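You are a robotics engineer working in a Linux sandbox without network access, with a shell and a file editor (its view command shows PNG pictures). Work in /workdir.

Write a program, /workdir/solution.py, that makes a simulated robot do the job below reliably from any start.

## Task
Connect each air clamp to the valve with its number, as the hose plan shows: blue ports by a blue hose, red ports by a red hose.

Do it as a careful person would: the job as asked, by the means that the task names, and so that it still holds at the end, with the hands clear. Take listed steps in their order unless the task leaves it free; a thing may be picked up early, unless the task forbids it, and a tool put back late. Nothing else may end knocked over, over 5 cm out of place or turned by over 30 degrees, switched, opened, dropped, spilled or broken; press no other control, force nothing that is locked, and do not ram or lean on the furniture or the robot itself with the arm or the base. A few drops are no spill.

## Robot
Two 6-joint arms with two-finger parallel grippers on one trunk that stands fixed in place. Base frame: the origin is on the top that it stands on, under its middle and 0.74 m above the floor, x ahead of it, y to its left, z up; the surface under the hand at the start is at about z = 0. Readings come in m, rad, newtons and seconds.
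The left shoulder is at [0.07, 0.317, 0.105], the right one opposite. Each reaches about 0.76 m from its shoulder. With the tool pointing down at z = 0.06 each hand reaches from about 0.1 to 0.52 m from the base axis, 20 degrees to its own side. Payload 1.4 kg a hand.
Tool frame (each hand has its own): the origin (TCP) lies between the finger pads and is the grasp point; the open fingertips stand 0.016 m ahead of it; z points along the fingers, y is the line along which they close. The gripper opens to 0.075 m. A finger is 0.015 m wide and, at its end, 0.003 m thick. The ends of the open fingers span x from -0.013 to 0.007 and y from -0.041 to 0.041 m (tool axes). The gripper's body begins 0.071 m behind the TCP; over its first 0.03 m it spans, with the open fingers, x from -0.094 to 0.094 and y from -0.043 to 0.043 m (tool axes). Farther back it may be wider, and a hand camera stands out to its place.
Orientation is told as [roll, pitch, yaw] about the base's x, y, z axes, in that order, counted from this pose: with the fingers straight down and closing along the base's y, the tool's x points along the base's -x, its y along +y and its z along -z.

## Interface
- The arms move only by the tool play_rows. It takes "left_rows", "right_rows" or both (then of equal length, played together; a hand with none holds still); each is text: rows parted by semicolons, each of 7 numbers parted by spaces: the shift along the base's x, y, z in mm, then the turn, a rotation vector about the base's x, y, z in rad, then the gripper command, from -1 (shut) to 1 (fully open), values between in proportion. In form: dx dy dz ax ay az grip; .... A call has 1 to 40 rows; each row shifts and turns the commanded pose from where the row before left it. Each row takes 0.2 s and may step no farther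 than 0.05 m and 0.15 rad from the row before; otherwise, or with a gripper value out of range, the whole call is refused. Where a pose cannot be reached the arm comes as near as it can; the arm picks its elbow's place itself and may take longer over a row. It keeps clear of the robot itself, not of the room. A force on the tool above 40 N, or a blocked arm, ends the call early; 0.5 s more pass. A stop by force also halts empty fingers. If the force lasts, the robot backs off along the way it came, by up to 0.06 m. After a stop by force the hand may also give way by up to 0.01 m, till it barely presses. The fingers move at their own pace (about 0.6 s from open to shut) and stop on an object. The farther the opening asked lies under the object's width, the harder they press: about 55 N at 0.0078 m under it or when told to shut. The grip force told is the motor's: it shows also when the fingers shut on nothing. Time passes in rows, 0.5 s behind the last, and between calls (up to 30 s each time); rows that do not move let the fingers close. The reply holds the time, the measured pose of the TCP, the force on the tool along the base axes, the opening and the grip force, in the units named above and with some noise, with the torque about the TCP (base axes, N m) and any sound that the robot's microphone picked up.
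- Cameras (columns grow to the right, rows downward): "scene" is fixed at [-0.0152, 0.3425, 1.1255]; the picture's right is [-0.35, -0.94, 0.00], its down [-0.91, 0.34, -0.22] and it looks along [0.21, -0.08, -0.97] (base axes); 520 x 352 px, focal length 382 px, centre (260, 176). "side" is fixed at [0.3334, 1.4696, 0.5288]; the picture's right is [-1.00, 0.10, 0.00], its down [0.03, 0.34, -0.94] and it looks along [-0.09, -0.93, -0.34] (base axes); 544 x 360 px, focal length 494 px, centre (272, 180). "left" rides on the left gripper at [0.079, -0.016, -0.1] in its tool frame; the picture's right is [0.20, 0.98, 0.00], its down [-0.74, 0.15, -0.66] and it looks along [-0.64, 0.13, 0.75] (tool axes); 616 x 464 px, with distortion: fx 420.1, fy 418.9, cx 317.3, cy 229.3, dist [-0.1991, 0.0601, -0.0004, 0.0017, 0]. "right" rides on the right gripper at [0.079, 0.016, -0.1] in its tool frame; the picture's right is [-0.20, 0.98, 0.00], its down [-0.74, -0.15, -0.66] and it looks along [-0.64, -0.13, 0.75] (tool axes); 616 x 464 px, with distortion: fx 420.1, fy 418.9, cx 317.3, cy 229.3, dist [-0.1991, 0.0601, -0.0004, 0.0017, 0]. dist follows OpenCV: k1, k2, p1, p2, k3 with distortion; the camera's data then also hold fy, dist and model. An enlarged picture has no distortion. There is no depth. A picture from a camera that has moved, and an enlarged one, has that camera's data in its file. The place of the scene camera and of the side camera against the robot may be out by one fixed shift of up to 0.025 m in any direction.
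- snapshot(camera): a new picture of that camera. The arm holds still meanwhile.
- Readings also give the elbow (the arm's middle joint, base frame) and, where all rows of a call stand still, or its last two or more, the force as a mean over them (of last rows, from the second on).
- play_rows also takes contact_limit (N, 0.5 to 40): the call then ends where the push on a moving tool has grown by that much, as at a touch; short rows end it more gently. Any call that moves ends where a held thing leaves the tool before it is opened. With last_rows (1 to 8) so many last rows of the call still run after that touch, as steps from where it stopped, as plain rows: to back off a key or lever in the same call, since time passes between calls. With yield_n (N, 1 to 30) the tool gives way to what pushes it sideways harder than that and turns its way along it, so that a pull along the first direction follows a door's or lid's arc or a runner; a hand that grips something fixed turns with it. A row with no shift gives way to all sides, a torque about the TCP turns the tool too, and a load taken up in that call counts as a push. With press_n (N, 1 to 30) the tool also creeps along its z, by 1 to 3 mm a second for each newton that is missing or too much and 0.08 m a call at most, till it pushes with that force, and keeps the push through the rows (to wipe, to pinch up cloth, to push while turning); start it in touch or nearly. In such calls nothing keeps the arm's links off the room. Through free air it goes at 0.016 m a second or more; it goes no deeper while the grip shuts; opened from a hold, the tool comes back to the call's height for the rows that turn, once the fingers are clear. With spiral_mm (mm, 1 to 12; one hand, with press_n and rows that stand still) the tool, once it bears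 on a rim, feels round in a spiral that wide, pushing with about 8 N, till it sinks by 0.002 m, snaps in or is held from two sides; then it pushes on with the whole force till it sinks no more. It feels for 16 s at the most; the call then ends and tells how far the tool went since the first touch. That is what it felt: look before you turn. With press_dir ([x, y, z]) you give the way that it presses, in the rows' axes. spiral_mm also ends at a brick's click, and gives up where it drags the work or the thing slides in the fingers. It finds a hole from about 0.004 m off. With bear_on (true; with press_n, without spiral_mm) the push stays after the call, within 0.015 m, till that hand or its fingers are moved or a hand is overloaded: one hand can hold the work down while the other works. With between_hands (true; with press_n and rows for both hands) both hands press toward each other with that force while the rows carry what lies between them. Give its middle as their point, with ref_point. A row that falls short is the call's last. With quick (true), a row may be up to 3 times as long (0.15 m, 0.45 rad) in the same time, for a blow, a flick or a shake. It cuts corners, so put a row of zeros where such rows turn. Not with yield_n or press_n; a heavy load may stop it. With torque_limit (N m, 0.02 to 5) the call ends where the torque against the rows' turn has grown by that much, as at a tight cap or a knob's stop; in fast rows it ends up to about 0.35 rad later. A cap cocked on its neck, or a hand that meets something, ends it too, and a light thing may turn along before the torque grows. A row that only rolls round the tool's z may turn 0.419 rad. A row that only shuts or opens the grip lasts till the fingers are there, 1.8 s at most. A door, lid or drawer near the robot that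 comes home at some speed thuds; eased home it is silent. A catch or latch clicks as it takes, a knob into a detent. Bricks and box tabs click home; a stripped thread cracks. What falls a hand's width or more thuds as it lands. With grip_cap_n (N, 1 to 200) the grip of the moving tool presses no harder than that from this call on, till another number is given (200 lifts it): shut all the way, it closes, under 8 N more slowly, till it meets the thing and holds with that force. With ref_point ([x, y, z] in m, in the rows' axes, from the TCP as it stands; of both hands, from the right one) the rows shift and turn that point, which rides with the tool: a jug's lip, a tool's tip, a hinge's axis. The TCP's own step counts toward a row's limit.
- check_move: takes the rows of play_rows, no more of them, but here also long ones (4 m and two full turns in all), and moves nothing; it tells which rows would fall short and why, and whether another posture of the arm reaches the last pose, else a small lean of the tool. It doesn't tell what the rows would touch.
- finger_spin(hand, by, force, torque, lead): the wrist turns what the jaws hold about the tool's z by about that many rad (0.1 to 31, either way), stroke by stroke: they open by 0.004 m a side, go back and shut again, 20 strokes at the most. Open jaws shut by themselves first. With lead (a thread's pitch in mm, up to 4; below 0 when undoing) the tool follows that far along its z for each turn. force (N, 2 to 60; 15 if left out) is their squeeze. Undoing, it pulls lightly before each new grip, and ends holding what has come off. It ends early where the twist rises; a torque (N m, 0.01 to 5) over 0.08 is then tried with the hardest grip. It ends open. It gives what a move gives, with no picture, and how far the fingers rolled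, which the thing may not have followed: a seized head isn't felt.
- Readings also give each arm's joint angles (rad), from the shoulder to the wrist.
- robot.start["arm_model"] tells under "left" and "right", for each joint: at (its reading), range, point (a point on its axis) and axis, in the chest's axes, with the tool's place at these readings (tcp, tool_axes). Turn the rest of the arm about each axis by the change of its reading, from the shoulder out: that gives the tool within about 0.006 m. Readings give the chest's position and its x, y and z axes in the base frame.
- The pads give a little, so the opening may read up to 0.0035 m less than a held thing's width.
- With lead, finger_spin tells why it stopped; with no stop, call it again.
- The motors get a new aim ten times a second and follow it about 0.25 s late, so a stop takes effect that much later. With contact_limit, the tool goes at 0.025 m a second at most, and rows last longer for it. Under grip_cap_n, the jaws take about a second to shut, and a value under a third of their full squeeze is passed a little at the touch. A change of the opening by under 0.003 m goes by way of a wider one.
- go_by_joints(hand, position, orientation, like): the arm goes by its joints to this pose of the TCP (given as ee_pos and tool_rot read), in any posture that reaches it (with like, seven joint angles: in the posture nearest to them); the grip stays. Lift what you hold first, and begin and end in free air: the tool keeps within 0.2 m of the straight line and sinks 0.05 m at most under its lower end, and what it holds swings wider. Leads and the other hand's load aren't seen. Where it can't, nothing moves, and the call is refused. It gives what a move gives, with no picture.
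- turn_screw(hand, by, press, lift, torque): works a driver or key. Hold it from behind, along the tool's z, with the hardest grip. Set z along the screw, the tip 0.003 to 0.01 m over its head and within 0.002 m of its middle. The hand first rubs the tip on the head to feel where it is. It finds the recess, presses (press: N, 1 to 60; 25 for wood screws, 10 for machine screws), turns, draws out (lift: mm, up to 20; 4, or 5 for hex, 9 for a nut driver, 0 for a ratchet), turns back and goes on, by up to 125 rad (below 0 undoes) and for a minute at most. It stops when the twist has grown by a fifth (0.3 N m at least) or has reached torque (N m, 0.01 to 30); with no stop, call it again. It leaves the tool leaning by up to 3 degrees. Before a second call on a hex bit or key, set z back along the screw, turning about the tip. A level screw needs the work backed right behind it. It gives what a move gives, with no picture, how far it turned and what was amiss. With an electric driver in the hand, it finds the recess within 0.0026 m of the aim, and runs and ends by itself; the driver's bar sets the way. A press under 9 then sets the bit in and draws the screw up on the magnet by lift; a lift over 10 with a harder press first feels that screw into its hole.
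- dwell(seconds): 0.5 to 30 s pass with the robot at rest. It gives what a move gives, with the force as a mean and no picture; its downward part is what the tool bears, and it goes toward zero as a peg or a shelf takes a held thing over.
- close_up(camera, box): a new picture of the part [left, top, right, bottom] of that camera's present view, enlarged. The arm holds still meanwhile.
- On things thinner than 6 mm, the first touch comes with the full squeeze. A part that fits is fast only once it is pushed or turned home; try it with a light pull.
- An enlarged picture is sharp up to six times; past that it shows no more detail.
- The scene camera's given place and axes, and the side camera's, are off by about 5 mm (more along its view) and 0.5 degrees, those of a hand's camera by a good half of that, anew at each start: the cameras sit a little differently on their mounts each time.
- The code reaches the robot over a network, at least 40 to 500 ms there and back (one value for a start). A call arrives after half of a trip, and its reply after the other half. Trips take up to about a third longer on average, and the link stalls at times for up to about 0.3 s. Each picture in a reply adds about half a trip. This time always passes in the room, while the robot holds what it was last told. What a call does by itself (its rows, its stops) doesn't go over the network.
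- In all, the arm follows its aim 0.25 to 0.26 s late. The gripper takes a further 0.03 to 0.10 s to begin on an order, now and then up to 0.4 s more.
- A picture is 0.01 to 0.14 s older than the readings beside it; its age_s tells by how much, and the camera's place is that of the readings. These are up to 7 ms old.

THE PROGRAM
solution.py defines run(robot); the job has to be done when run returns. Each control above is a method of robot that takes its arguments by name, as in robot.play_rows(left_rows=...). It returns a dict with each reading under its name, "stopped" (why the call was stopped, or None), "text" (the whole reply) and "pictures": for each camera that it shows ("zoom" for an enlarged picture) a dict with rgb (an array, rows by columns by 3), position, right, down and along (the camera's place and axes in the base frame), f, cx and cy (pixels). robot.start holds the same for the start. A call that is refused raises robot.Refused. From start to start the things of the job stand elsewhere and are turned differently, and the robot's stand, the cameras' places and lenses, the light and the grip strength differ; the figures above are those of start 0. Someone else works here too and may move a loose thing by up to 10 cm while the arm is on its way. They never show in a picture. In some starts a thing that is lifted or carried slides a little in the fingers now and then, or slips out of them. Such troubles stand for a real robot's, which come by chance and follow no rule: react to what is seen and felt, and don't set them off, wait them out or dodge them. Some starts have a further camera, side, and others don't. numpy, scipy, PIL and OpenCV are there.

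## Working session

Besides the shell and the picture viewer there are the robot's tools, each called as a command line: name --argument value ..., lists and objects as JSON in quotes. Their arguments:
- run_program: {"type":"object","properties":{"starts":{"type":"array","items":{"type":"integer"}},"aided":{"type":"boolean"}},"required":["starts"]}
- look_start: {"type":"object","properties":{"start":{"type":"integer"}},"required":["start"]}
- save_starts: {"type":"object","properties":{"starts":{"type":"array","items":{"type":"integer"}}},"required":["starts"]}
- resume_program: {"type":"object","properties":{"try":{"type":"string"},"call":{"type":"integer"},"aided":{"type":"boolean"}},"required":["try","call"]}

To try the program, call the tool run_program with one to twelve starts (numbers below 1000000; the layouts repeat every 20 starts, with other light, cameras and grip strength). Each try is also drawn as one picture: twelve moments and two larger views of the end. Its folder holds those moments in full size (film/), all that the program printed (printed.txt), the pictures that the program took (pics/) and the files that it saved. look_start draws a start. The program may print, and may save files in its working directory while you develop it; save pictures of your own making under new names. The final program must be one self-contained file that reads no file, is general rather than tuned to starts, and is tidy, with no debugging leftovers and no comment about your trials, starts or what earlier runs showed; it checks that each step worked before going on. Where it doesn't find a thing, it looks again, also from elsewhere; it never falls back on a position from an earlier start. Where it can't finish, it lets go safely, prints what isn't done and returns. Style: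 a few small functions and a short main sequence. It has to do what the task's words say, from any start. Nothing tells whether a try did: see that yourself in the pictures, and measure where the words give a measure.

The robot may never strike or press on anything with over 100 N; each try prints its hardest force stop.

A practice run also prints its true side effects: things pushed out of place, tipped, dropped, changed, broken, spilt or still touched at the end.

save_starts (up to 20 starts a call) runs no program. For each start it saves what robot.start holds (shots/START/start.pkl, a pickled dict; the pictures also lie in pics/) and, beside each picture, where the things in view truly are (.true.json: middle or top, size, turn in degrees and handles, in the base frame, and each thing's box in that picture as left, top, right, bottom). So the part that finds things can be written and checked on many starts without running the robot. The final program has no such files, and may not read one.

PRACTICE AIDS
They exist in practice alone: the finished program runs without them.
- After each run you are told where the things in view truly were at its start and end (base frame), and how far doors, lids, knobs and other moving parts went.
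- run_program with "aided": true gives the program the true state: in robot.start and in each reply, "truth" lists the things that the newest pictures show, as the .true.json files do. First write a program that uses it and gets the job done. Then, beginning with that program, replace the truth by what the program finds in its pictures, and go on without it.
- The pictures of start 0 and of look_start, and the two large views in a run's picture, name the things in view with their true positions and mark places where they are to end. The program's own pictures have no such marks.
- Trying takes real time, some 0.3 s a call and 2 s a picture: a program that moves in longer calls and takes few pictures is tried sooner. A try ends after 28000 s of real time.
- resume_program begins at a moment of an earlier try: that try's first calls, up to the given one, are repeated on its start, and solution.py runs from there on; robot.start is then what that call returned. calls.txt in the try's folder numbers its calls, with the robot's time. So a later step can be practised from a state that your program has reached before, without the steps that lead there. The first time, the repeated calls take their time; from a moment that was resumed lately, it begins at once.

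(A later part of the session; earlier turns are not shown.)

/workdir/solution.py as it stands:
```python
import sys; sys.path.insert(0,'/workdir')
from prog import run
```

View /workdir/tmp/a.png

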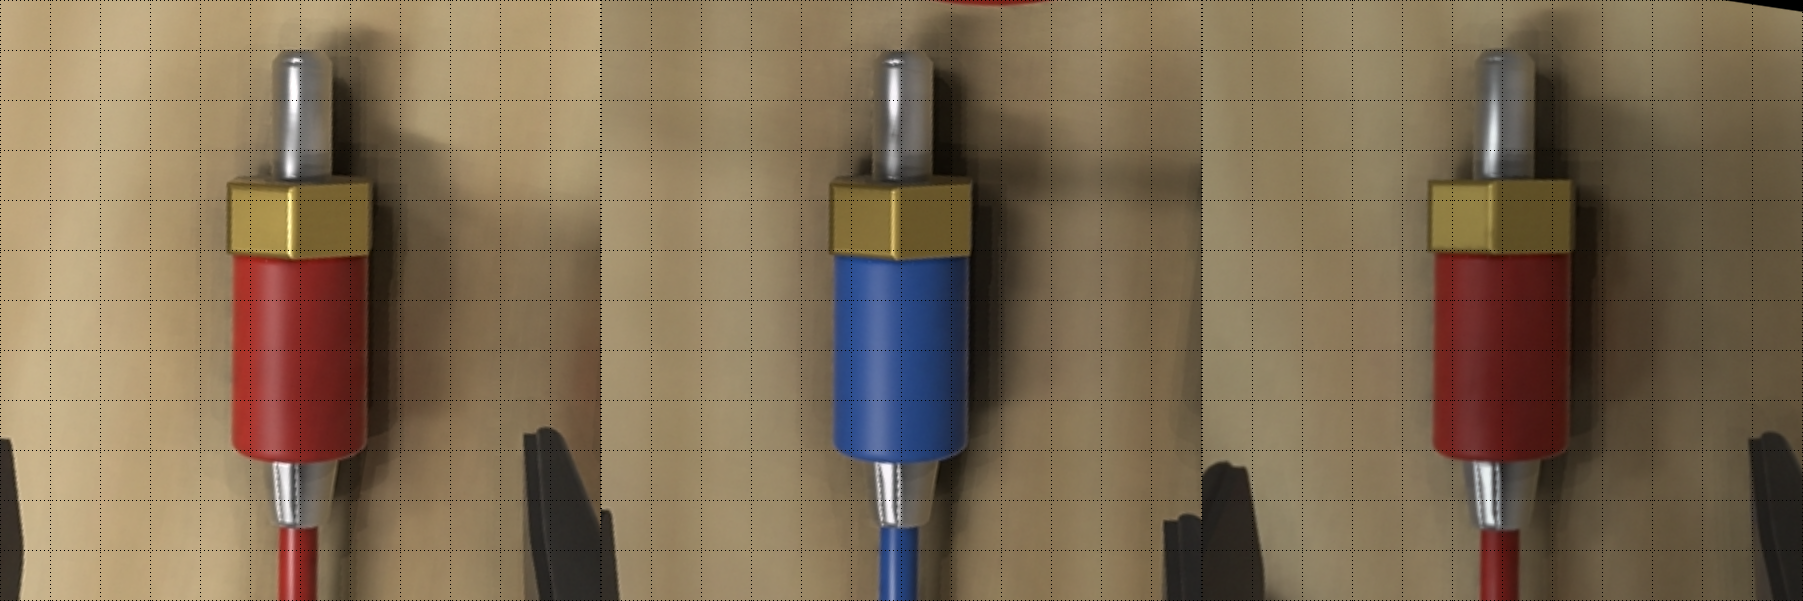

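```bash
cd /workdir && ls -la . src && cat build.sh && cat src/a_core.py
```

```text
.:
total 140
drwxr-xr-x  9 agent agent  4096 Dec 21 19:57 .
drwxr-xr-x 22 root  root   4096 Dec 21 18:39 ..
drwxr-xr-x  2 agent agent  4096 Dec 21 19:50 __pycache__
-rw-r--r--  1 agent agent  3165 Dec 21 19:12 ba.py
-rwxr-xr-x  1 agent agent   262 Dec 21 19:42 build.sh
-rw-r--r--  1 agent agent  4087 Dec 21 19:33 cal.py
-rw-r--r--  1 agent agent  1520 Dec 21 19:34 cal2.py
-rw-r--r--  1 agent agent  3175 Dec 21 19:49 dev.py
-rw-r--r--  1 agent agent  2648 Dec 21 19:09 kin.py
-rwxr-xr-x  1 agent agent   209 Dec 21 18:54 last.sh
-rw-r--r--  1 agent agent  6358 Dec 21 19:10 lib.py
-rw-r--r--  1 agent agent   793 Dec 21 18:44 mont.py
-rw-r--r--  1 agent agent  5634 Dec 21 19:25 pf.py
drwxr-xr-x  2 agent agent  4096 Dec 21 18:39 pics
-rw-r--r--  1 agent agent 32384 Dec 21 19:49 prog.py
drwxr-xr-x 23 agent agent  4096 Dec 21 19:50 runs
drwxr-xr-x 22 agent agent  4096 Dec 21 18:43 shots
-rw-r--r--  1 agent agent    63 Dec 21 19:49 solution.py
drwxr-xr-x  2 agent agent  4096 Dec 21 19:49 src
drwxr-xr-x  3 agent agent  4096 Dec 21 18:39 start0
-rw-r--r--  1 agent agent  1165 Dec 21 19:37 t1.py
-rw-r--r--  1 agent agent  1756 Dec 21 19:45 t2.py
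-rw-r--r--  1 agent agent  1709 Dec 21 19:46 t3.py
-rw-r--r--  1 agent agent   918 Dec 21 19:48 t4.py
-rw-r--r--  1 agent agent   728 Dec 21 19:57 t5.py
drwxr-xr-x  2 agent agent  4096 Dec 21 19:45 tmp

src:
total 52
drwxr-xr-x 2 agent agent  4096 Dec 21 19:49 .
drwxr-xr-x 9 agent agent  4096 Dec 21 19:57 ..
-rw-r--r-- 1 agent agent 13295 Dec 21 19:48 a_core.py
-rw-r--r-- 1 agent agent  5681 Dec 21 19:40 b_calib.py
-rw-r--r-- 1 agent agent  6665 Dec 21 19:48 c_plugs.py
-rw-r--r-- 1 agent agent  5730 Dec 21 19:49 d_steps.py
-rw-r--r-- 1 agent agent  1013 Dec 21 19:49 z_main.py
#!/bin/bash
# build.sh [final]
cd /workdir
cat src/*.py > prog.py
if [ "$1" = final ]; then grep -v '#D$' prog.py > solution.py
else (echo "import sys; sys.path.insert(0,'/workdir')"; echo "from ${1:-prog} import run") > solution.py; fi
python3 -c "import prog"
"""Connects the four air clamps to their valves, with the left arm and its hand camera.

A plug is picked up lying down, turned upright between the fingers against the wall of a clamp,
and pushed into its port till it clicks. Places are in the fixture's frame: the origin is on the
table under its middle, x points to the valves. Lengths are in metres, angles in radians.
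"""
from collections import namedtuple

import cv2
import numpy as np
from scipy import ndimage
from scipy.optimize import least_squares
from scipy.spatial.transform import Rotation
import dev  #D

X, Y, UP = np.eye(3)
DEG = np.pi / 180

# The fixture: its ports, the outer walls of the clamps, and its solids (x range, |y| range, top).
TOP, WALL = 0.045, 0.179
PORTS = {}
for n, (clamp_x, clamp_side) in enumerate([(0.01, 1), (-0.09, 1), (-0.09, -1), (0.01, -1)], 1):
    for tone, valve_x, clamp_y in (("blue", 0.1114, 0.1273), ("red", 0.1446, 0.1604)):
        PORTS["valve", n, tone] = np.array([valve_x, (2.5 - n) * 0.0641, TOP])
        PORTS["clamp", n, tone] = np.array([clamp_x, clamp_side * clamp_y, TOP])
SOLIDS = [(-0.15, 0.17, 0, 0.19, 0.012), (-0.135, 0.055, 0, 0.065, 0.032), (0.075, 0.16, 0, 0.12, TOP),
          (-0.017, 0.035, 0.074, WALL, TOP), (-0.117, -0.065, 0.074, WALL, TOP),
          (0.012, 0.028, 0.04, 0.097, 0.062), (-0.088, -0.072, 0.04, 0.097, 0.062)]

# A plug: half the length and the radius of its sleeve, its nut, and its tip from the sleeve's middle.
SLEEVE, SLEEVE_R, NUT, NUT_R, TIP = 0.0095, 0.0065, 0.007, 0.0074, 0.0285

# The hand, in tool axes: the middle of the pads, the open fingertips, and points on its hull.
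PAD = np.array([0.001, 0, 0.011])
FINGERTIPS = np.array([[0.007, -0.0392, 0.0157], [0.007, 0.0392, 0.0157]])
HULL = np.array([(x, y * width, z) for y in (-1, 0, 1) for x, width, z in [
    (-0.025, 0.02, 0), (-0.047, 0.028, -0.016), (-0.07, 0.036, -0.033), (-0.094, 0.043, -0.05), (0.007, 0.028, -0.02),
    (0.01, 0.04, -0.05), (0.03, 0.043, -0.071), (0.075, 0.038, -0.08), (0.11, 0.038, -0.11), (-0.06, 0.043, -0.13)]])

Plug = namedtuple("Plug", "colour centre axis")


class Failed(Exception):
    """A step did not work."""


def unit(v):
    return v / np.linalg.norm(v, axis=-1, keepdims=True)


def dot(a, b):
    return (a * b).sum(-1)


def wrap(angle):
    return (angle + np.pi) % (2 * np.pi) - np.pi


def azimuth(v):
    return np.arctan2(v[..., 1], v[..., 0])


def turn(axis, angle=1.0):
    return Rotation.from_rotvec(np.asarray(angle)[..., None] * axis).as_matrix()


def attitude(heading, lean=0.0, tilt=0.0):
    """Tool axes with the camera's side toward heading, the fingers leaning that way and tilted across it."""
    heading, lean, tilt = np.broadcast_arrays(heading, lean, tilt)
    return turn(UP, heading - np.pi) @ turn(X, tilt) @ turn(Y, lean) @ np.diag([-1.0, 1, -1])


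def height(points, margin=0.0):
    """How high the fixture and the hose plan behind it stand at these places."""
    x, y = points[..., 0], np.abs(points[..., 1])
    top = np.clip(1.3 * (x + margin - 0.18), 0, 0.23) * (y < 0.215 + margin)
    for x0, x1, y0, y1, z in SOLIDS:
        top = np.maximum(top, z * ((x > x0 - margin) & (x < x1 + margin) & (y > y0 - margin) & (y < y1 + margin)))
    return top


def clearance(p, R):
    """The least height of the hand's hull over what stands under it."""
    hull = p[..., None, :] + HULL @ np.swapaxes(R, -1, -2)
    return (hull[..., 2] - height(hull, 0.01)).min(-1)


def reading(reply):
    return np.array(reply["left_ee_pos"]), Rotation.from_euler("xyz", reply["left_tool_rot"]).as_matrix() * [-1, 1, -1]


class Chain:
    """Closed-form kinematics of the left arm, in the base frame."""

    def __init__(self, start):
        model, chest = start["arm_model"]["left"], np.array(start["chest position"])
        self.at, self.range, point, axis = (np.delete(model[k], 2, 0) for k in ("at", "range", "point", "axis"))
        self.point, self.axis = P, A = point + chest, unit(axis)
        self.tcp, self.R = model["tcp"] + chest, Rotation.from_matrix(np.transpose(model["tool_axes"])).as_matrix()
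        wrist = P[4] + A[4] * dot(P[5] - P[4], A[4])
        self.wrist = (wrist - self.tcp) @ self.R
        self.link = dot(P[3] - wrist, A[4]), dot(P[3] - wrist, np.cross(A[4], A[3]))
        self.lengths = np.linalg.norm(P[2] - P[1]), np.linalg.norm(P[3] - P[2])
        self.zero = np.zeros(6)
        self.zero = self.at - self.joints(self.tcp, self.R)[0]

    def joints(self, p, R):
        """Joint angles for tool poses, and how far these keep from the ends of the arm's range."""
        wrist, x, z = p + R @ self.wrist, R[..., 0], R[..., 2]
        out = unit((wrist - self.point[0]) * [1, 1, 0])
        side = np.cross(UP, out)
        yaw_axis = unit(np.cross(z, side))
        forearm_end = wrist + self.link[0] * yaw_axis + self.link[1] * np.cross(yaw_axis, side)
        r = dot(forearm_end - self.point[0], out) - np.linalg.norm((self.point[1] - self.point[0])[:2])
        h, (a, b) = forearm_end[..., 2] - self.point[1, 2], self.lengths
        stretch = (r * r + h * h - a * a - b * b) / (2 * a * b)
        elbow = np.arccos(stretch.clip(-1, 1))
        upper = np.arctan2(r, h) - np.arctan2(b * np.sin(elbow), a + b * np.cos(elbow))
        q = self.zero + np.stack([azimuth(out) * self.axis[0, 2], upper, elbow,
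                                  np.arctan2(-yaw_axis[..., 2], dot(yaw_axis, out)) - upper - elbow,
                                  np.arcsin(dot(z, side).clip(-1, 1)),
                                  np.arctan2(dot(np.cross(z, yaw_axis), x), -dot(yaw_axis, x))], -1)
        return q, np.minimum(np.minimum(q - self.range[:, 0], self.range[:, 1] - q).min(-1), 0.98 - stretch)

    def pose(self, q):
        p, R = self.tcp, self.R
        for i in range(5, -1, -1):
            T = turn(self.axis[i], q[..., i] - self.at[i])
            p, R = self.point[i] + (T @ (p - self.point[i])[..., None])[..., 0], T @ R
        return p, R


class View:
    """A picture of the hand camera, with the camera's place and axes."""

    def __init__(self, picture, eye, axes):
        self.picture, self.rgb, self.eye, self.axes = picture, picture["rgb"], eye, axes
        self.focal = np.array([picture["f"], picture.get("fy", picture["f"])])
        self.centre = np.array([picture["cx"], picture["cy"]])

    def project(self, points):
        local = (points - self.eye) @ self.axes
        xy = (local[..., :2] / np.maximum(local[..., 2:], 1e-3)).clip(-2, 2)
        k1, k2, p1, p2 = self.picture.get("dist", np.zeros(4))[:4]
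        r2, shear = dot(xy, xy)[..., None], np.array([p2, p1])
        return (xy * (1 + k1 * r2 + k2 * r2 * r2 + 2 * dot(xy, shear)[..., None]) + r2 * shear) * self.focal + self.centre

    def colours(self, pixels):
        return cv2.remap(self.rgb, pixels.astype(np.float32), None, cv2.INTER_LINEAR)

    def patch(self, middle, half, step, across=X, down=Y):
        """The picture laid on a square in space: its colours and the places that they belong to."""
        s = np.arange(-half, half + step / 2, step)
        places = middle + s[None, :, None] * across + s[:, None, None] * down
        return self.colours(self.project(places)), places

    def along_ray(self, point, z):
        """The place at height z that is seen in line with point."""
        return self.eye + (point - self.eye) * (z - self.eye[2]) / (point[2] - self.eye[2])


class Arm:
    """The left arm. Its errors are six joint offsets, its camera's turn and shift, and the fixture's place and turn."""

    def __init__(self, robot):
        self.robot, self.chain, self.errors, self.gain = robot, Chain(robot.start), np.zeros(16), np.ones(3, np.float32)
        self.opening, self.rings, self.tips = 0.075, [], None
        p, R = reading(robot.start)
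        self.camera = camera = robot.start["pictures"]["left"]
        self.mount = (camera["position"] - p) @ R, R.T @ np.stack([camera[k] for k in ("right", "down", "along")], 1)
        self.note(robot.start)

    def note(self, reply):
        self.q, self.width = self.chain.joints(*reading(reply))[0], reply["left_gripper_width"]
        return reply

    def pose(self, q=None, errors=None):
        """The tool's true place and axes."""
        q, errors = self.q if q is None else q, self.errors if errors is None else errors
        (p, R), T = self.chain.pose(q + errors[:6]), turn(UP, errors[15])
        return (p - errors[12:15]) @ T, T.T @ R

    def joints(self, p, R):
        T = turn(UP, self.errors[15])
        q, margin = self.chain.joints(p @ T.T + self.errors[12:15], T @ R)
        return q - self.errors[:6], margin

    def lens(self, errors=None):
        """The camera's true place and axes on the tool."""
        errors = self.errors if errors is None else errors
        return self.mount[0] + errors[9:12], turn(errors[6:9]) @ self.mount[1]

    def view(self, picture, q=None, errors=None):
        (p, R), (eye, axes) = self.pose(q, errors), self.lens(errors)
        return View(picture, p + R @ eye, R @ axes)

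    def look(self, points=None):
        """A new picture, enlarged round the points if there are any."""
        if points is None:
            reply = self.robot.snapshot(camera="left")
        else:
            size, pixels = np.array(self.camera["rgb"].shape[1::-1]), self.view(self.camera).project(points)
            half = size / 2 * np.clip((np.ptp(pixels, axis=0) / size).max(), 1 / 4, 1)
            middle = np.clip((pixels.max(0) + pixels.min(0)) / 2, half, size - half)
            reply = self.robot.close_up(camera="left", box=[int(v) for v in (*(middle - half), *(middle + half))])
        picture = reply["pictures"]["left" if points is None else "zoom"]
        dev.seen(self, reply)  #D
        return self.view(dict(picture, rgb=picture["rgb"] * self.gain))

    def play(self, rows, **options):
        grip = self.opening / 0.0375 - 1
        text = ";".join(" ".join(f"{v:.4f}" for v in (*row, grip)) for row in rows)
        reply = self.note(self.robot.play_rows(left_rows=text, **options))
        dev.played(self, rows, options, reply)  #D
        return reply

    def grip(self, opening, **options):
        self.opening = opening
        return self.play(np.zeros((1, 6)), **options)

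    def follow(self, stops, step=0.04, **options):
        """Goes by the joints through these postures."""
        path = [self.q]
        for q in stops:
            p, R = self.chain.pose(np.linspace(path[-1], q, 21))
            effort = max(np.linalg.norm(np.diff(p, axis=0), axis=1).max() / step,
                         Rotation.from_matrix(R[1:] @ R[:-1].transpose(0, 2, 1)).magnitude().max() / 0.14)
            path += list(np.linspace(path[-1], q, int(20 * effort) + 2)[1:])
        p, R = self.chain.pose(np.array(path))
        rows = np.c_[np.diff(p, axis=0) * 1000, Rotation.from_matrix(R[1:] @ R[:-1].transpose(0, 2, 1)).as_rotvec()]
        for first in range(0, len(rows), 40):
            reply = self.play(rows[first:first + 40], **options)
            if reply["stopped"]:
                break
        return reply

    def move(self, p, R, **options):
        return self.follow([self.joints(p, R)[0]], **options)

    def shift(self, by, **options):
        p, R = self.pose()
        return self.move(p + by, R, **options)

    def raised(self, p, R, level):
        """The posture over this pose at the given level, with the fingers leaning as little more as the arm needs."""
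        rise, lean = (v.ravel() for v in np.meshgrid(np.linspace(max(level - p[2], 0), 0, 6), np.arange(0, 50, 5) * DEG))
        side = np.cross(UP, unit((p - (self.chain.point[0] - self.errors[12:15])) * [1, 1, 0]))
        q, margin = self.joints(p + rise[:, None] * UP, turn(side, -lean) @ R)
        return q[np.argmin(lean - 20 * rise + 100 * np.maximum(0.05 - margin, 0))]

    def travel(self, p, R, level=0.14, **options):
        """Goes up to the level, across, and down to the pose."""
        stops = [self.raised(*self.pose(), level), self.raised(p, R, level), self.joints(p, R)[0]]
        return self.follow(stops, **options)

    def choose(self, p, R, cost, room=0.005):
        """The cheapest of these poses that the arm can take with room round the hand, or None."""
        q, margin = self.joints(p, R)
        cost = np.where((margin > 0.05) & (clearance(p, R) > room), cost + 0.02 / np.maximum(margin, 0.05), np.inf)
        return (p[cost.argmin()], R[cost.argmin()]) if cost.min() < np.inf else None

    def look_at(self, place, distance=0.3, heading=None, lean=None):
        """Brings the camera over the place, looking as steeply as it can unless an attitude is wanted."""
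        headings, leans, tilts = DEG * np.mgrid[0:360:15, -30:41:10, -30:31:15].reshape(3, -1)
        R, (eye, axes) = attitude(headings, leans, tilts), self.lens()
        ray = R @ axes @ unit(np.array([0, -0.2, 1]))
        p = place - distance * ray - R @ eye
        cost = 3 * ray[:, 2] + 0.1 * np.abs(self.joints(p, R)[0] - self.q).max(1) + 100 * np.maximum(0.12 - p[:, 2], 0)
        if heading is not None:
            cost += 5 * (np.abs(wrap(headings - heading)) + np.abs(leans - lean) + np.abs(tilts))
        pose = self.choose(p, R, cost, 0.04)
        if pose:
            self.travel(*pose)
        return self.look()
```

```bash
cd /workdir && cat src/b_calib.py src/c_plugs.py
```

```text
def tint(rgb, colour):
    """How blue, red or brassy the pixels are."""
    r, g, b = np.moveaxis(rgb, -1, 0)
    if colour == "blue":
        return (b - np.maximum(r, 0.9 * g)) / (b + 12)
    if colour == "red":
        return (r - np.maximum(g, b)) / (r + 12) - 0.1
    return np.minimum((g - b) / (g + 12), 1.3 * (g / (r + 1) - 0.45))


def find_rings(view, middle, half, colour, step=0.0005):
    """The coloured rings round the ports in a square of the picture, the clearest first."""
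    rgb, places = view.patch(middle, half + 0.016, step)
    slope = np.gradient(cv2.GaussianBlur(tint(rgb, colour), (0, 0), 0.0005 / step), step * 1000)
    size = np.hypot(*slope)
    offset = np.mgrid[-0.016:0.016 + step / 2:step, -0.016:0.016 + step / 2:step]
    radius = np.hypot(*offset) + 1e-9
    rims = np.exp(-((radius - 0.0057) / 0.0008) ** 2) - np.exp(-((radius - 0.0115) / 0.0008) ** 2)
    score = sum(cv2.filter2D(s * size / (size ** 2 + 0.04 ** 2), -1, rims * o / radius / np.abs(rims).sum())
                for s, o in zip(slope, offset))
    peaks = np.argwhere(((score == ndimage.maximum_filter(score, 21)) & (score > 0.3))[1:-1, 1:-1]) + 1
    found = []
    for j, i in sorted(peaks, key=lambda peak: -score[tuple(peak)]):
        a, b, c = np.array([score[j, i - 1:i + 2], score[j - 1:j + 2, i], np.full(3, 0)]).T
        found.append((places[j, i] + step / 2 * (a - c) / np.minimum(a - 2 * b + c, -1e-9), score[j, i]))
    return found


def clear_rings(view, middle):
    return [(colour, place) for colour in ("blue", "red")
            for place, score in find_rings(view, middle, 0.22, colour) if score > 0.5]


def match_rings(rings, shift=np.zeros(3), angle=0.0):
    """The ports that the rings belong to, if the fixture lies shifted and turned like this."""
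    T = turn(UP, angle)
    return [(port, place) for (_, _, colour), port in PORTS.items() for seen, place in rings
            if seen == colour and np.linalg.norm(T @ port + shift - place) < 0.022]


def fit_errors(arm):
    """Fits the arm's errors to all the rings and fingertips that it has seen."""
    def misfit(errors):
        parts = [errors[:6] / 0.03, errors[6:9] / 0.006, errors[9:12] / 0.004, errors[14:15] / 0.005]
        parts += [(arm.view(arm.camera, q, errors).project(ports) - pixels).ravel() for q, ports, pixels in arm.rings]
        if arm.tips is not None:
            parts.append(3 * (View(arm.camera, *arm.lens(errors)).project(FINGERTIPS) - arm.tips).ravel())
        return np.concatenate(parts)
    arm.errors = least_squares(misfit, arm.errors, loss="soft_l1", x_scale=0.01).x
    dev.log("errors", np.degrees(arm.errors[:9]), arm.errors[9:] * 1000, "rms", np.std(misfit(arm.errors)[13:]), [len(r[1]) for r in arm.rings])  #D


def learn(arm, view, matches):
    if len(matches) >= 3:
        ports, places = map(np.array, zip(*matches))
        arm.rings.append((arm.q, ports, view.project(places)))


def find_fixture(arm):
    """Looks round in front of the arm till it sees the pattern of the sixteen rings."""
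    shoulder = arm.chain.point[0] * [1, 1, 0]
    for reach, bearing in ((0.3, -10), (0.3, -35), (0.3, 15), (0.42, -10), (0.35, -60), (0.35, 40)):
        middle = shoulder + turn(UP, bearing * DEG) @ [reach, 0, TOP]
        view = arm.look_at(middle, 0.38, np.pi + bearing * DEG, -20 * DEG)
        rings, guesses = clear_rings(view, middle), []
        for blue, red in ((a, b) for first, a in rings for second, b in rings if (first, second) == ("blue", "red")):
            for kind, n, colour in PORTS:
                if colour == "blue" and abs(np.linalg.norm(red - blue) - 0.033) < 0.006:
                    angle = wrap(azimuth(red - blue) - azimuth(PORTS[kind, n, "red"] - PORTS[kind, n, "blue"]))
                    shift = blue - turn(UP, angle) @ PORTS[kind, n, "blue"]
                    guesses.append((match_rings(rings, shift, angle), [*shift, angle]))
        matches, place = max(guesses, key=lambda guess: len(guess[0]), default=([], None))
        if len(matches) >= 9:
            arm.errors[12:] = place
            learn(arm, view, matches)
            return view
    raise Failed("the fixture was not found")


def find_fingertips(arm, pictures):
    """The pixels of the open fingertips: they are what stays dark in all the pictures."""
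    view, tips = View(dict(arm.camera, rgb=np.max(pictures, 0)), *arm.mount), []
    for tip in FINGERTIPS:
        rgb, places = view.patch(tip, 0.012, 0.0001, Y, unit(np.cross(Y, view.eye - tip)))
        grey = rgb.max(2)
        parts = ndimage.label(grey < np.percentile(grey, [5, 80]).mean())[0]
        finger = parts == np.bincount(parts[-1], parts[-1] > 0).argmax()
        top = np.argmax(finger.sum(1) >= 12)
        tips.append(view.project(places[top][finger[top + 10]].mean(0)))
    return np.array(tips)


def calibrate(arm):
    """Finds the fixture, the arm's errors and the camera's colour cast."""
    view = find_fixture(arm)
    pictures = [arm.camera["rgb"], view.rgb]
    for x, y, heading, lean in ((-0.03, 0.12, 270, 15), (-0.02, 0.1, 225, -20), (0.1, 0, 180, -20),
                                (-0.02, -0.1, 135, -20), (-0.03, -0.12, 90, 15)):
        fit_errors(arm)
        view = arm.look_at(np.array([x, y, TOP]), 0.25, heading * DEG, lean * DEG)
        learn(arm, view, match_rings(clear_rings(view, TOP * UP)))
        pictures.append(view.rgb)
    arm.tips = find_fingertips(arm, pictures)
    fit_errors(arm)
    brightest = np.max(pictures, 0).max(2)
    grey = np.mean(pictures, 0)[brightest < np.percentile(brightest, 20)].mean(0)
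    arm.gain = (grey[1] / grey * [1.06, 1, 0.92]).astype(np.float32)
    dev.log("gain", arm.gain, grey)  #D


def spot_plugs(view, middle, half, z=SLEEVE_R):
    """Rough places of the plugs in a square of the picture: a coloured sleeve with a brass nut beside it."""
    rgb, places = view.patch(middle * [1, 1, 0] + z * UP, half, 0.0005)
    rgb, plugs = cv2.GaussianBlur(rgb, (0, 0), 1), []

    def thick(mask, size):
        return cv2.morphologyEx(mask.astype(np.uint8), cv2.MORPH_OPEN, cv2.getStructuringElement(cv2.MORPH_ELLIPSE, (size, size)))
    brass = places[thick(tint(rgb, "brass") > 0.36, 5) > 0]
    for colour in ("blue", "red"):
        parts, count = ndimage.label(thick(tint(rgb, colour) > 0.22, 17))
        for label in range(1, count + 1):
            sleeve = places[parts == label]
            centre = sleeve.mean(0)
            nut = brass[np.linalg.norm(brass - centre, axis=1) < 0.019]
            if 450 < len(sleeve) < 3000 and len(nut) > 100 and np.linalg.norm(nut.mean(0) - centre) > 0.007:
                plugs.append(Plug(colour, centre, unit(nut.mean(0) - centre)))
    return plugs


def outline(eye):
    """A plug's edges as seen from eye, in its own axes (z to the tip): points, tangents, outward ways and parts."""
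    front, edges = unit(eye * [1, 1, 0]), []
    side, nut_end = np.cross(UP, front), SLEEVE + NUT
    for sign in (1, -1):
        edges += [(z * UP + SLEEVE_R * (sign * side + 0.05 * front), UP, sign * side, "flank") for z in np.linspace(-0.008, 0.008, 9)]
        edges += [(z * UP + 0.003 * sign * side, UP, sign * side, "nipple") for z in np.linspace(0.022, 0.027, 4)]
    for angle in np.linspace(-1, 1, 13):
        rim = np.cos(angle) * front + np.sin(angle) * side
        along = np.cross(UP, rim)
        if eye[2] < SLEEVE + 0.01:
            edges.append((SLEEVE * UP + SLEEVE_R * rim, along, UP, "sleeve"))
        edges.append((-SLEEVE * UP + 0.0061 * rim * np.sign(eye[2] + SLEEVE), along, -UP, "sleeve"))
        if abs(angle) < 0.7:
            edges.append((TIP * UP + 0.0024 * rim * np.sign(TIP - eye[2]), along, UP, "nipple"))
    corners = NUT_R * turn(UP, np.arange(7) * 60 * DEG) @ X
    seen = dot(corners[1:] + corners[:-1], eye - (corners[1:] + corners[:-1]) / 2) > 0
    for i, (corner, face) in enumerate(zip(corners, np.diff(corners, axis=0))):
        for point in corner + np.array([[0.2], [0.4], [0.6], [0.8]]) * face:
            if seen[i] != (eye[2] > nut_end):
                edges.append((point + nut_end * UP, face, UP, "nut"))
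            if seen[i] and eye[2] >= SLEEVE + 0.01 and abs(dot(point, side)) < 0.9 * SLEEVE_R:
                edges.append((point + SLEEVE * UP, face, UP, "sleeve"))
        if seen[i] != seen[i - 1]:
            edges += [(corner + (SLEEVE + share * NUT) * UP, UP, corner, "nut") for share in np.linspace(0.15, 0.85, 7)]
    points, tangents, outward, parts = map(np.array, zip(*edges))
    return points, unit(tangents), unit(outward), parts


def find_edges(view, colour, points, tangents, outward, parts, reach):
    """For each point of an outline, the nearest fitting edge in the picture: pixels, normals and whether there is one."""
    pixels = view.project(points)
    normals = unit(view.project(points + 1e-4 * tangents) - pixels)[:, ::-1] * [1, -1]
    normals *= np.sign(dot(normals, view.project(points + 1e-4 * outward) - pixels))[:, None]
    steps = np.arange(-reach - 3, reach + 3.1, 0.5)
    rgb = view.colours(pixels[:, None] + steps[:, None] * normals[:, None])
    contrast, steps = np.linalg.norm(rgb[:, 4:-8] - rgb[:, 8:-4], axis=-1), steps[6:-6]
    hue, brass, inner, outer = tint(rgb, colour), tint(rgb, "brass"), np.s_[:, :-12], np.s_[:, 12:]
    fitting = np.select([parts[:, None] == "nut", parts[:, None] == "nipple"],
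                        [(brass[inner] > 0.22) & ((brass[outer] < 0.75 * brass[inner]) | (rgb[outer][..., 2] > 1.4 * rgb[inner][..., 2] + 5)),
                         (brass[inner] < 0.25) & (brass[outer] > brass[inner] + 0.04) & (brass[outer] < 0.36) & (hue[inner] < 0.15)],
                        (hue[inner] > 0.15) & (hue[outer] < 0.12))
    merit = contrast * fitting * np.exp(-(steps / reach) ** 2)
    rows, best = np.arange(len(points)), merit.argmax(1).clip(1, len(steps) - 2)
    a, b, c = (contrast[rows, best + k] for k in (-1, 0, 1))
    offsets = steps[best] + 0.25 * ((a - c) / np.minimum(a - 2 * b + c, -1e-6)).clip(-1, 1)
    return pixels + offsets[:, None] * normals, normals, merit[rows, best] > 4


def align(view, colour, centre, axes, prior, skip):
    """Slides a plug's outline onto the picture's edges. Gives the support for it, its centre and its axes."""
    per_mm = view.focal[0] / np.linalg.norm(centre - view.eye) / 1000
    for reach in (4, 2.5, 1.5, 1, 0.6, 0.5):
        points, tangents, outward, parts = outline((view.eye - centre) @ axes)
        edges, normals, found = find_edges(view, colour, centre + points @ axes.T, tangents @ axes.T, outward @ axes.T,
                                           parts, max(2, round(reach * per_mm)))
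        found &= parts != skip
        count, change = found.sum(), np.zeros(6)

        def misfit(change):
            c, A = centre + change[:3] / 1000, cv2.Rodrigues(change[3:] * DEG)[0] @ axes
            gaps = dot(view.project(c + points @ A.T) - edges, normals)[found] / max(0.15 * reach * per_mm, 0.5)
            return np.r_[gaps, prior(c, A[:, 2]), change / 30]
        for _ in range(4):
            gaps = misfit(change)
            J = np.stack([misfit(change + 0.01 * way) - gaps for way in np.eye(6)], 1) / 0.01
            weights = np.r_[1 / (1 + gaps[:count] ** 2), np.ones(len(gaps) - count)]
            change -= np.linalg.solve(J.T @ (J * weights[:, None]), J.T @ (weights * gaps))
        gaps = misfit(change)
        centre, axes = centre + change[:3] / 1000, cv2.Rodrigues(change[3:] * DEG)[0] @ axes
    dev.S["edges"] = edges[found]  #D
    return (1 / (1 + (gaps[:count] / 1.5) ** 2)).sum() - 0.5 * (gaps[count:] ** 2).sum(), centre, axes, dev.S["edges"]


def fit_plug(view, guesses, prior, skip=""):
    """The exact pose of a plug, starting from rough ones, and the number of edge points that bear it out."""
    view = View(dict(view.picture, rgb=cv2.GaussianBlur(view.rgb, (0, 0), 0.8)), view.eye, view.axes)
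    fits = []
    for colour, centre, axis in guesses:
        across = unit(np.cross(axis, view.eye - centre))
        fits += [align(view, colour, centre, np.c_[across, np.cross(axis, across), axis] @ turn(UP, roll * DEG), prior, skip)
                 for roll in (0, 15, 30, 45)]
    support, centre, axes, edges = max(fits, key=lambda fit: fit[0])
    dev.drawfit(view, centre, axes, edges, outline, support)  #D
    return Plug(colour, centre, axes[:, 2]), support
```

```bash
cd /workdir && cat src/d_steps.py src/z_main.py dev.py
```

```text
def ball(centre, radius):
    return centre + radius * np.r_[np.eye(3), -np.eye(3)]


def survey(arm, side):
    """The loose plugs on one side of the fixture."""
    plugs = []
    for x in (-0.16, 0, 0.15):
        middle = np.array([x, side * 0.25, 0])
        view = arm.look_at(middle, 0.33)
        for plug in spot_plugs(view, middle, 0.16):
            if all(np.linalg.norm(plug.centre - other.centre) > 0.012 for other in plugs) and side * plug.centre[1] > 0.19:
                plugs.append(plug)
    dev.log("survey", [(p.colour, (p.centre[:2] * 1000).round().tolist(), round(np.degrees(azimuth(p.axis)))) for p in plugs])  #D
    return plugs


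def grasp_pose(arm, plug):
    """A pose that takes the plug by its sleeve, with its tip on the camera's side."""
    angle, roll = DEG * np.mgrid[60:101:5, -40:41:5].reshape(2, -1, 1)
    under = turn(plug.axis, roll[:, 0]) @ unit(plug.axis * plug.axis[2] - UP)
    x, z = np.sin(angle) * plug.axis - np.cos(angle) * under, np.cos(angle) * plug.axis + np.sin(angle) * under
    R = np.stack([x, np.cross(z, x), z], -1)
    return arm.choose(plug.centre - 0.0025 * plug.axis - R @ PAD, R, (np.abs(angle - 70 * DEG) + 2 * np.abs(roll))[:, 0])


def measure_lying(arm, plug):
    """Looks closely at a plug that lies in view."""
    view = arm.look(ball(plug.centre, 0.045))
    near = [p for p in spot_plugs(view, plug.centre, 0.04) if p.colour == plug.colour]
    if not near:
        raise Failed("the plug is not where it was")
    guess = min(near, key=lambda p: np.linalg.norm(p.centre - plug.centre))
    dev.dump("lying", (view.picture, view.eye, view.axes, guess, dev.S["truth"], arm.errors))  #D
    plug, support = fit_plug(view, [guess], lambda c, a: np.r_[(c - guess.centre) / 0.01, a[2] / 0.1])
    dev.log("lying", plug.centre * 1000, plug.axis, support, dev.truth(arm, plug))  #D
    return Plug(plug.colour, view.along_ray(plug.centre, SLEEVE_R), unit(plug.axis * [1, 1, 0]))


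def pick(arm, plug):
    p, R = grasp_pose(arm, plug)
    arm.opening = 0.04
    arm.travel(p + 0.04 * UP, R)
    plug = measure_lying(arm, plug)
    p, R = grasp_pose(arm, plug)
    arm.opening = 0.025
    arm.move(p + 0.015 * UP, R, step=0.015)
    arm.move(p - 0.008 * UP, R, contact_limit=6)
    dev.log("touch", (arm.pose()[0] - p) * 1000)  #D
    arm.grip(0, grip_cap_n=25)
    if not 0.011 < arm.width < 0.016:
        raise Failed("the fingers did not close on the plug")
    arm.shift(0.04 * UP, step=0.02)
    axis = plug.axis @ R
    return measure_held(arm, Plug(plug.colour, PAD + 0.0025 * axis, axis), [0])


def measure_held(arm, held, turns):
    """The pose of the plug between the fingers, in tool axes."""
    view = View(arm.look(ball(arm.pose()[0] + arm.pose()[1] @ held.centre, 0.032)).picture, *arm.lens())
    dev.dump("held", (view.picture, view.eye, view.axes, held, dev.S["truth"], arm.errors, arm.pose()))  #D
    axes = turn(Y, np.array(turns) * DEG) @ held.axis
    held, support = fit_plug(view, [Plug(held.colour, held.centre, axis) for axis in axes],
                             lambda c, a: np.r_[(c - held.centre * [1, 0, 1]) / [0.006, 0.001, 0.006], a[1] / 0.02], "flank")
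    dev.log("held", held.centre * 1000, "phi", np.degrees(np.arctan2(held.axis[0], held.axis[2])), "out", np.degrees(held.axis[1]), "support", support, dev.truth(arm, held, True))  #D
    return held


def turn_upright(arm, held, wall_x, side):
    """Pushes the plug's tip against a clamp's outer wall, so that it swivels between the fingers."""
    R, out = attitude(-side * 90 * DEG, -20 * DEG), side * Y
    tip = held.centre + TIP * held.axis
    p = np.array([wall_x, 0, TOP - 0.007]) + (WALL + 0.012) * out - R @ tip
    arm.travel(p, R, level=0.1)
    arm.grip(0, grip_cap_n=15)
    reach = (p + R @ PAD) @ out - (WALL + NUT_R)
    arm.move(p - (reach + 0.01) * out, R, step=0.005)
    dev.log("pivot", (arm.pose()[0] + R @ PAD) * 1000)  #D
    arm.shift(0.04 * out, step=0.02, grip_cap_n=200)
    dev.side(arm)  #D
    axis = -UP @ R
    return measure_held(arm, Plug(held.colour, PAD + 0.004 * axis, axis), [-8, 4, 16])


def insert(arm, held, key, heading):
    port, colour = PORTS[key], key[2]
    R = attitude(heading, -np.arctan2(held.axis[0], held.axis[2]))
    arm.travel(port + 0.015 * UP - R @ (held.centre + TIP * held.axis), R, level=0.13)
    view = arm.look(np.r_[ball(port, 0.02), ball(port + 0.045 * UP, 0.02)])
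    dev.dump("port", (view.picture, view.eye, view.axes, held, dev.S["truth"], arm.errors, arm.pose(), key))  #D
    dev.save("port", view.rgb)  #D
    rings = find_rings(view, port, 0.008, colour, 0.00025)
    dev.log("ring", key, [((r - port) * 1000).round(1).tolist() + [round(s, 2)] for r, s in rings[:2]])  #D
    if rings:
        port = rings[0][0]
    p = port - R @ (held.centre + TIP * held.axis)
    arm.move(p + 0.004 * UP, R)
    arm.move(p + 0.003 * UP, R)
    dev.log("above", (arm.pose()[0] - p) * 1000)  #D
    if dev.S.get("aided"): arm.look(ball(port + 0.02 * UP, 0.03)); dev.log("above", dev.truth(arm, held, True))  #D
    down = arm.chain.pose(arm.q)[1] @ (-UP @ R)
    reply = arm.play(np.zeros((2, 6)), press_n=30, spiral_mm=5, press_dir=down.tolist())
    dev.log("pressed", (arm.pose()[0] - p) * 1000)  #D
    for _ in range(5):
        if "snap" in reply["text"] or reply["force"][2] > 28 if "force" in reply else "snap" in reply["text"]:
            break
        reply = arm.shift(-0.003 * UP)
    dev.log("pushed", (arm.pose()[0] - p) * 1000)  #D
    arm.shift(0.004 * UP)
    arm.grip(0.026)
    if dev.S.get("aided"): arm.look(ball(port + 0.02 * UP, 0.03)); dev.log("in", dev.truth(arm, held, True))  #D
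    arm.shift(-0.04 * R[:, 2], step=0.02)
    arm.opening = 0.075
    dev.side(arm, True)  #D


def run(robot):
    arm = Arm(robot)
    dev.S["aided"] = "truth" in robot.start
    calibrate(arm)
    for side, far, near in ((1, 1, 2), (-1, 4, 3)):
        plugs = survey(arm, side)
        for n, colour in ((near, "red"), (near, "blue"), (far, "red"), (far, "blue")):
            mine = sorted((p for p in plugs if p.colour == colour), key=lambda p: abs(p.centre[0] - (-0.3 if n == near else 0.3)))
            others = mine[2:]
            for kind in ("clamp", "valve"):
                dev.log("=====", kind, n, colour)
                held = pick(arm, mine[0])
                held = turn_upright(arm, held, PORTS["clamp", n, colour][0], side)
                insert(arm, held, (kind, n, colour), -side * 90 * DEG + (0 if kind == "valve" else -side * 30 * DEG) if kind == "clamp" else np.pi)
                plugs = survey(arm, side)
                mine = sorted((p for p in plugs if p.colour == colour), key=lambda p: -min([np.linalg.norm(p.centre - o.centre) for o in others] or [0]))
        break
"""development logging"""
import numpy as np, cv2, pickle, os, time
np.set_printoptions(suppress=True,linewidth=200,precision=2)
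S=dict(calls=0,t=0,truth=[],n=0)
def fmt(a):
    if isinstance(a,np.ndarray): return np.array2string(a,precision=2 if np.abs(a).max()<10 else 1,separator=' ')
    if isinstance(a,float): return '%.2f'%a
    return str(a)
def log(*a):
    with open('log.txt','a') as f: f.write('%4d %6.1f '%(S['calls'],S['t'])+' '.join(fmt(x) for x in a)+'\n')
def seen(arm,reply):
    S['calls']+=1; S['t']=reply.get('time',S['t'])
    if 'left_ee_pos' in reply: arm.note(reply)
    S['truth']=reply.get('truth',[])
def played(arm,rows,options,r):
    S['calls']+=1; S['t']=r['time']; p,R=arm.pose()
    extra=[l for l in r['text'].split('\n') if not l.startswith(('time','left_','right_','chest','left joints'))]
    hd=np.degrees(np.arctan2(-R[0,1],R[1,1])); hd=(180+hd)%360
    log('   .',len(rows),'p',p*1000,'h%.0f b%.0f'%(hd,np.degrees(np.arcsin(R[2,0]))),'F',r['left_force'],'w%.1f g%.0f'%(arm.width*1000,r['left_grip_force']),options or '',r['stopped'] or '',' | '.join(extra))
def save(name,im):
    os.makedirs('dbg',exist_ok=True); cv2.imwrite('dbg/%04d_%s.jpg'%(S['calls'],name),np.clip(im,0,255).astype(np.uint8)[:,:,::-1])
def dump(name,obj):
    os.makedirs('dbg',exist_ok=True); pickle.dump(obj,open('dbg/%04d_%s.pkl'%(S['calls'],name),'wb'))
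def state(arm):
    pickle.dump({k:v for k,v in arm.__dict__.items() if k!='robot'},open('state.pkl','wb'))
def drawfit(view,c,A,edges,outline,support):
    im=np.clip(view.rgb*1.3,0,255).astype(np.uint8).copy()
    for p in view.project(c+outline((view.eye-c)@A)[0]@A.T): cv2.circle(im,tuple(int(v) for v in p.round()),1,(0,255,0),-1)
    for p in edges: cv2.circle(im,tuple(int(v) for v in p.round()),1,(255,0,255),-1)
    cv2.putText(im,'%d s%.0f'%(S['calls'],support),(5,im.shape[0]-8),0,0.7,(255,255,0),2)
    S['im']=im
    if not S.get('offline'): save('fit',im)
def truth(arm,plug,held=False):
    T=[t for t in S['truth'] if 'plug' in t['name']]
    if not T: return ''
    c,a=plug.centre,plug.axis
    if held: p,R=arm.pose(); c,a=p+R@c,R@a
    e=arm.errors; k=np.array([[np.cos(e[15]),-np.sin(e[15]),0],[np.sin(e[15]),np.cos(e[15]),0],[0,0,1]]); w=k@c+e[12:15]
    t=min(T,key=lambda t:np.linalg.norm(t['centre']-w))
    return 'TRUE %s yaw %s tilt %s | true-sleeve %s axis %s'%(t['centre'],t.get('yaw'),t.get('tilt'),fmt((t['centre']-w)*1000),fmt(a))
def side(arm,wide=False):
    cams=arm.robot.start['pictures'] if 'cams' not in S else S['cams']
    for name in (('side','scene') if wide else ('side',)):
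        if name not in cams: continue
        c=cams[name]; X=(np.array([0,0,0.05]) if wide else arm.pose()[0])+arm.errors[12:15]; d=X-c['position']; z=d@c['along']
        u=np.array([d@c['right']/z*c['f']+c['cx'],d@c['down']/z*c['f']+c['cy']]); h=c['f']*(0.24 if wide else 0.06)/z; H,W=c['rgb'].shape[:2]
        box=[max(0,u[0]-1.5*h),max(0,u[1]-h),min(W,u[0]+1.5*h),min(H,u[1]+h)]
        try: r=arm.robot.close_up(camera=name,box=[int(b) for b in box])
        except Exception as e: continue
        S['calls']+=1; save(name+('W' if wide else ''),r['pictures']['zoom']['rgb'])
```

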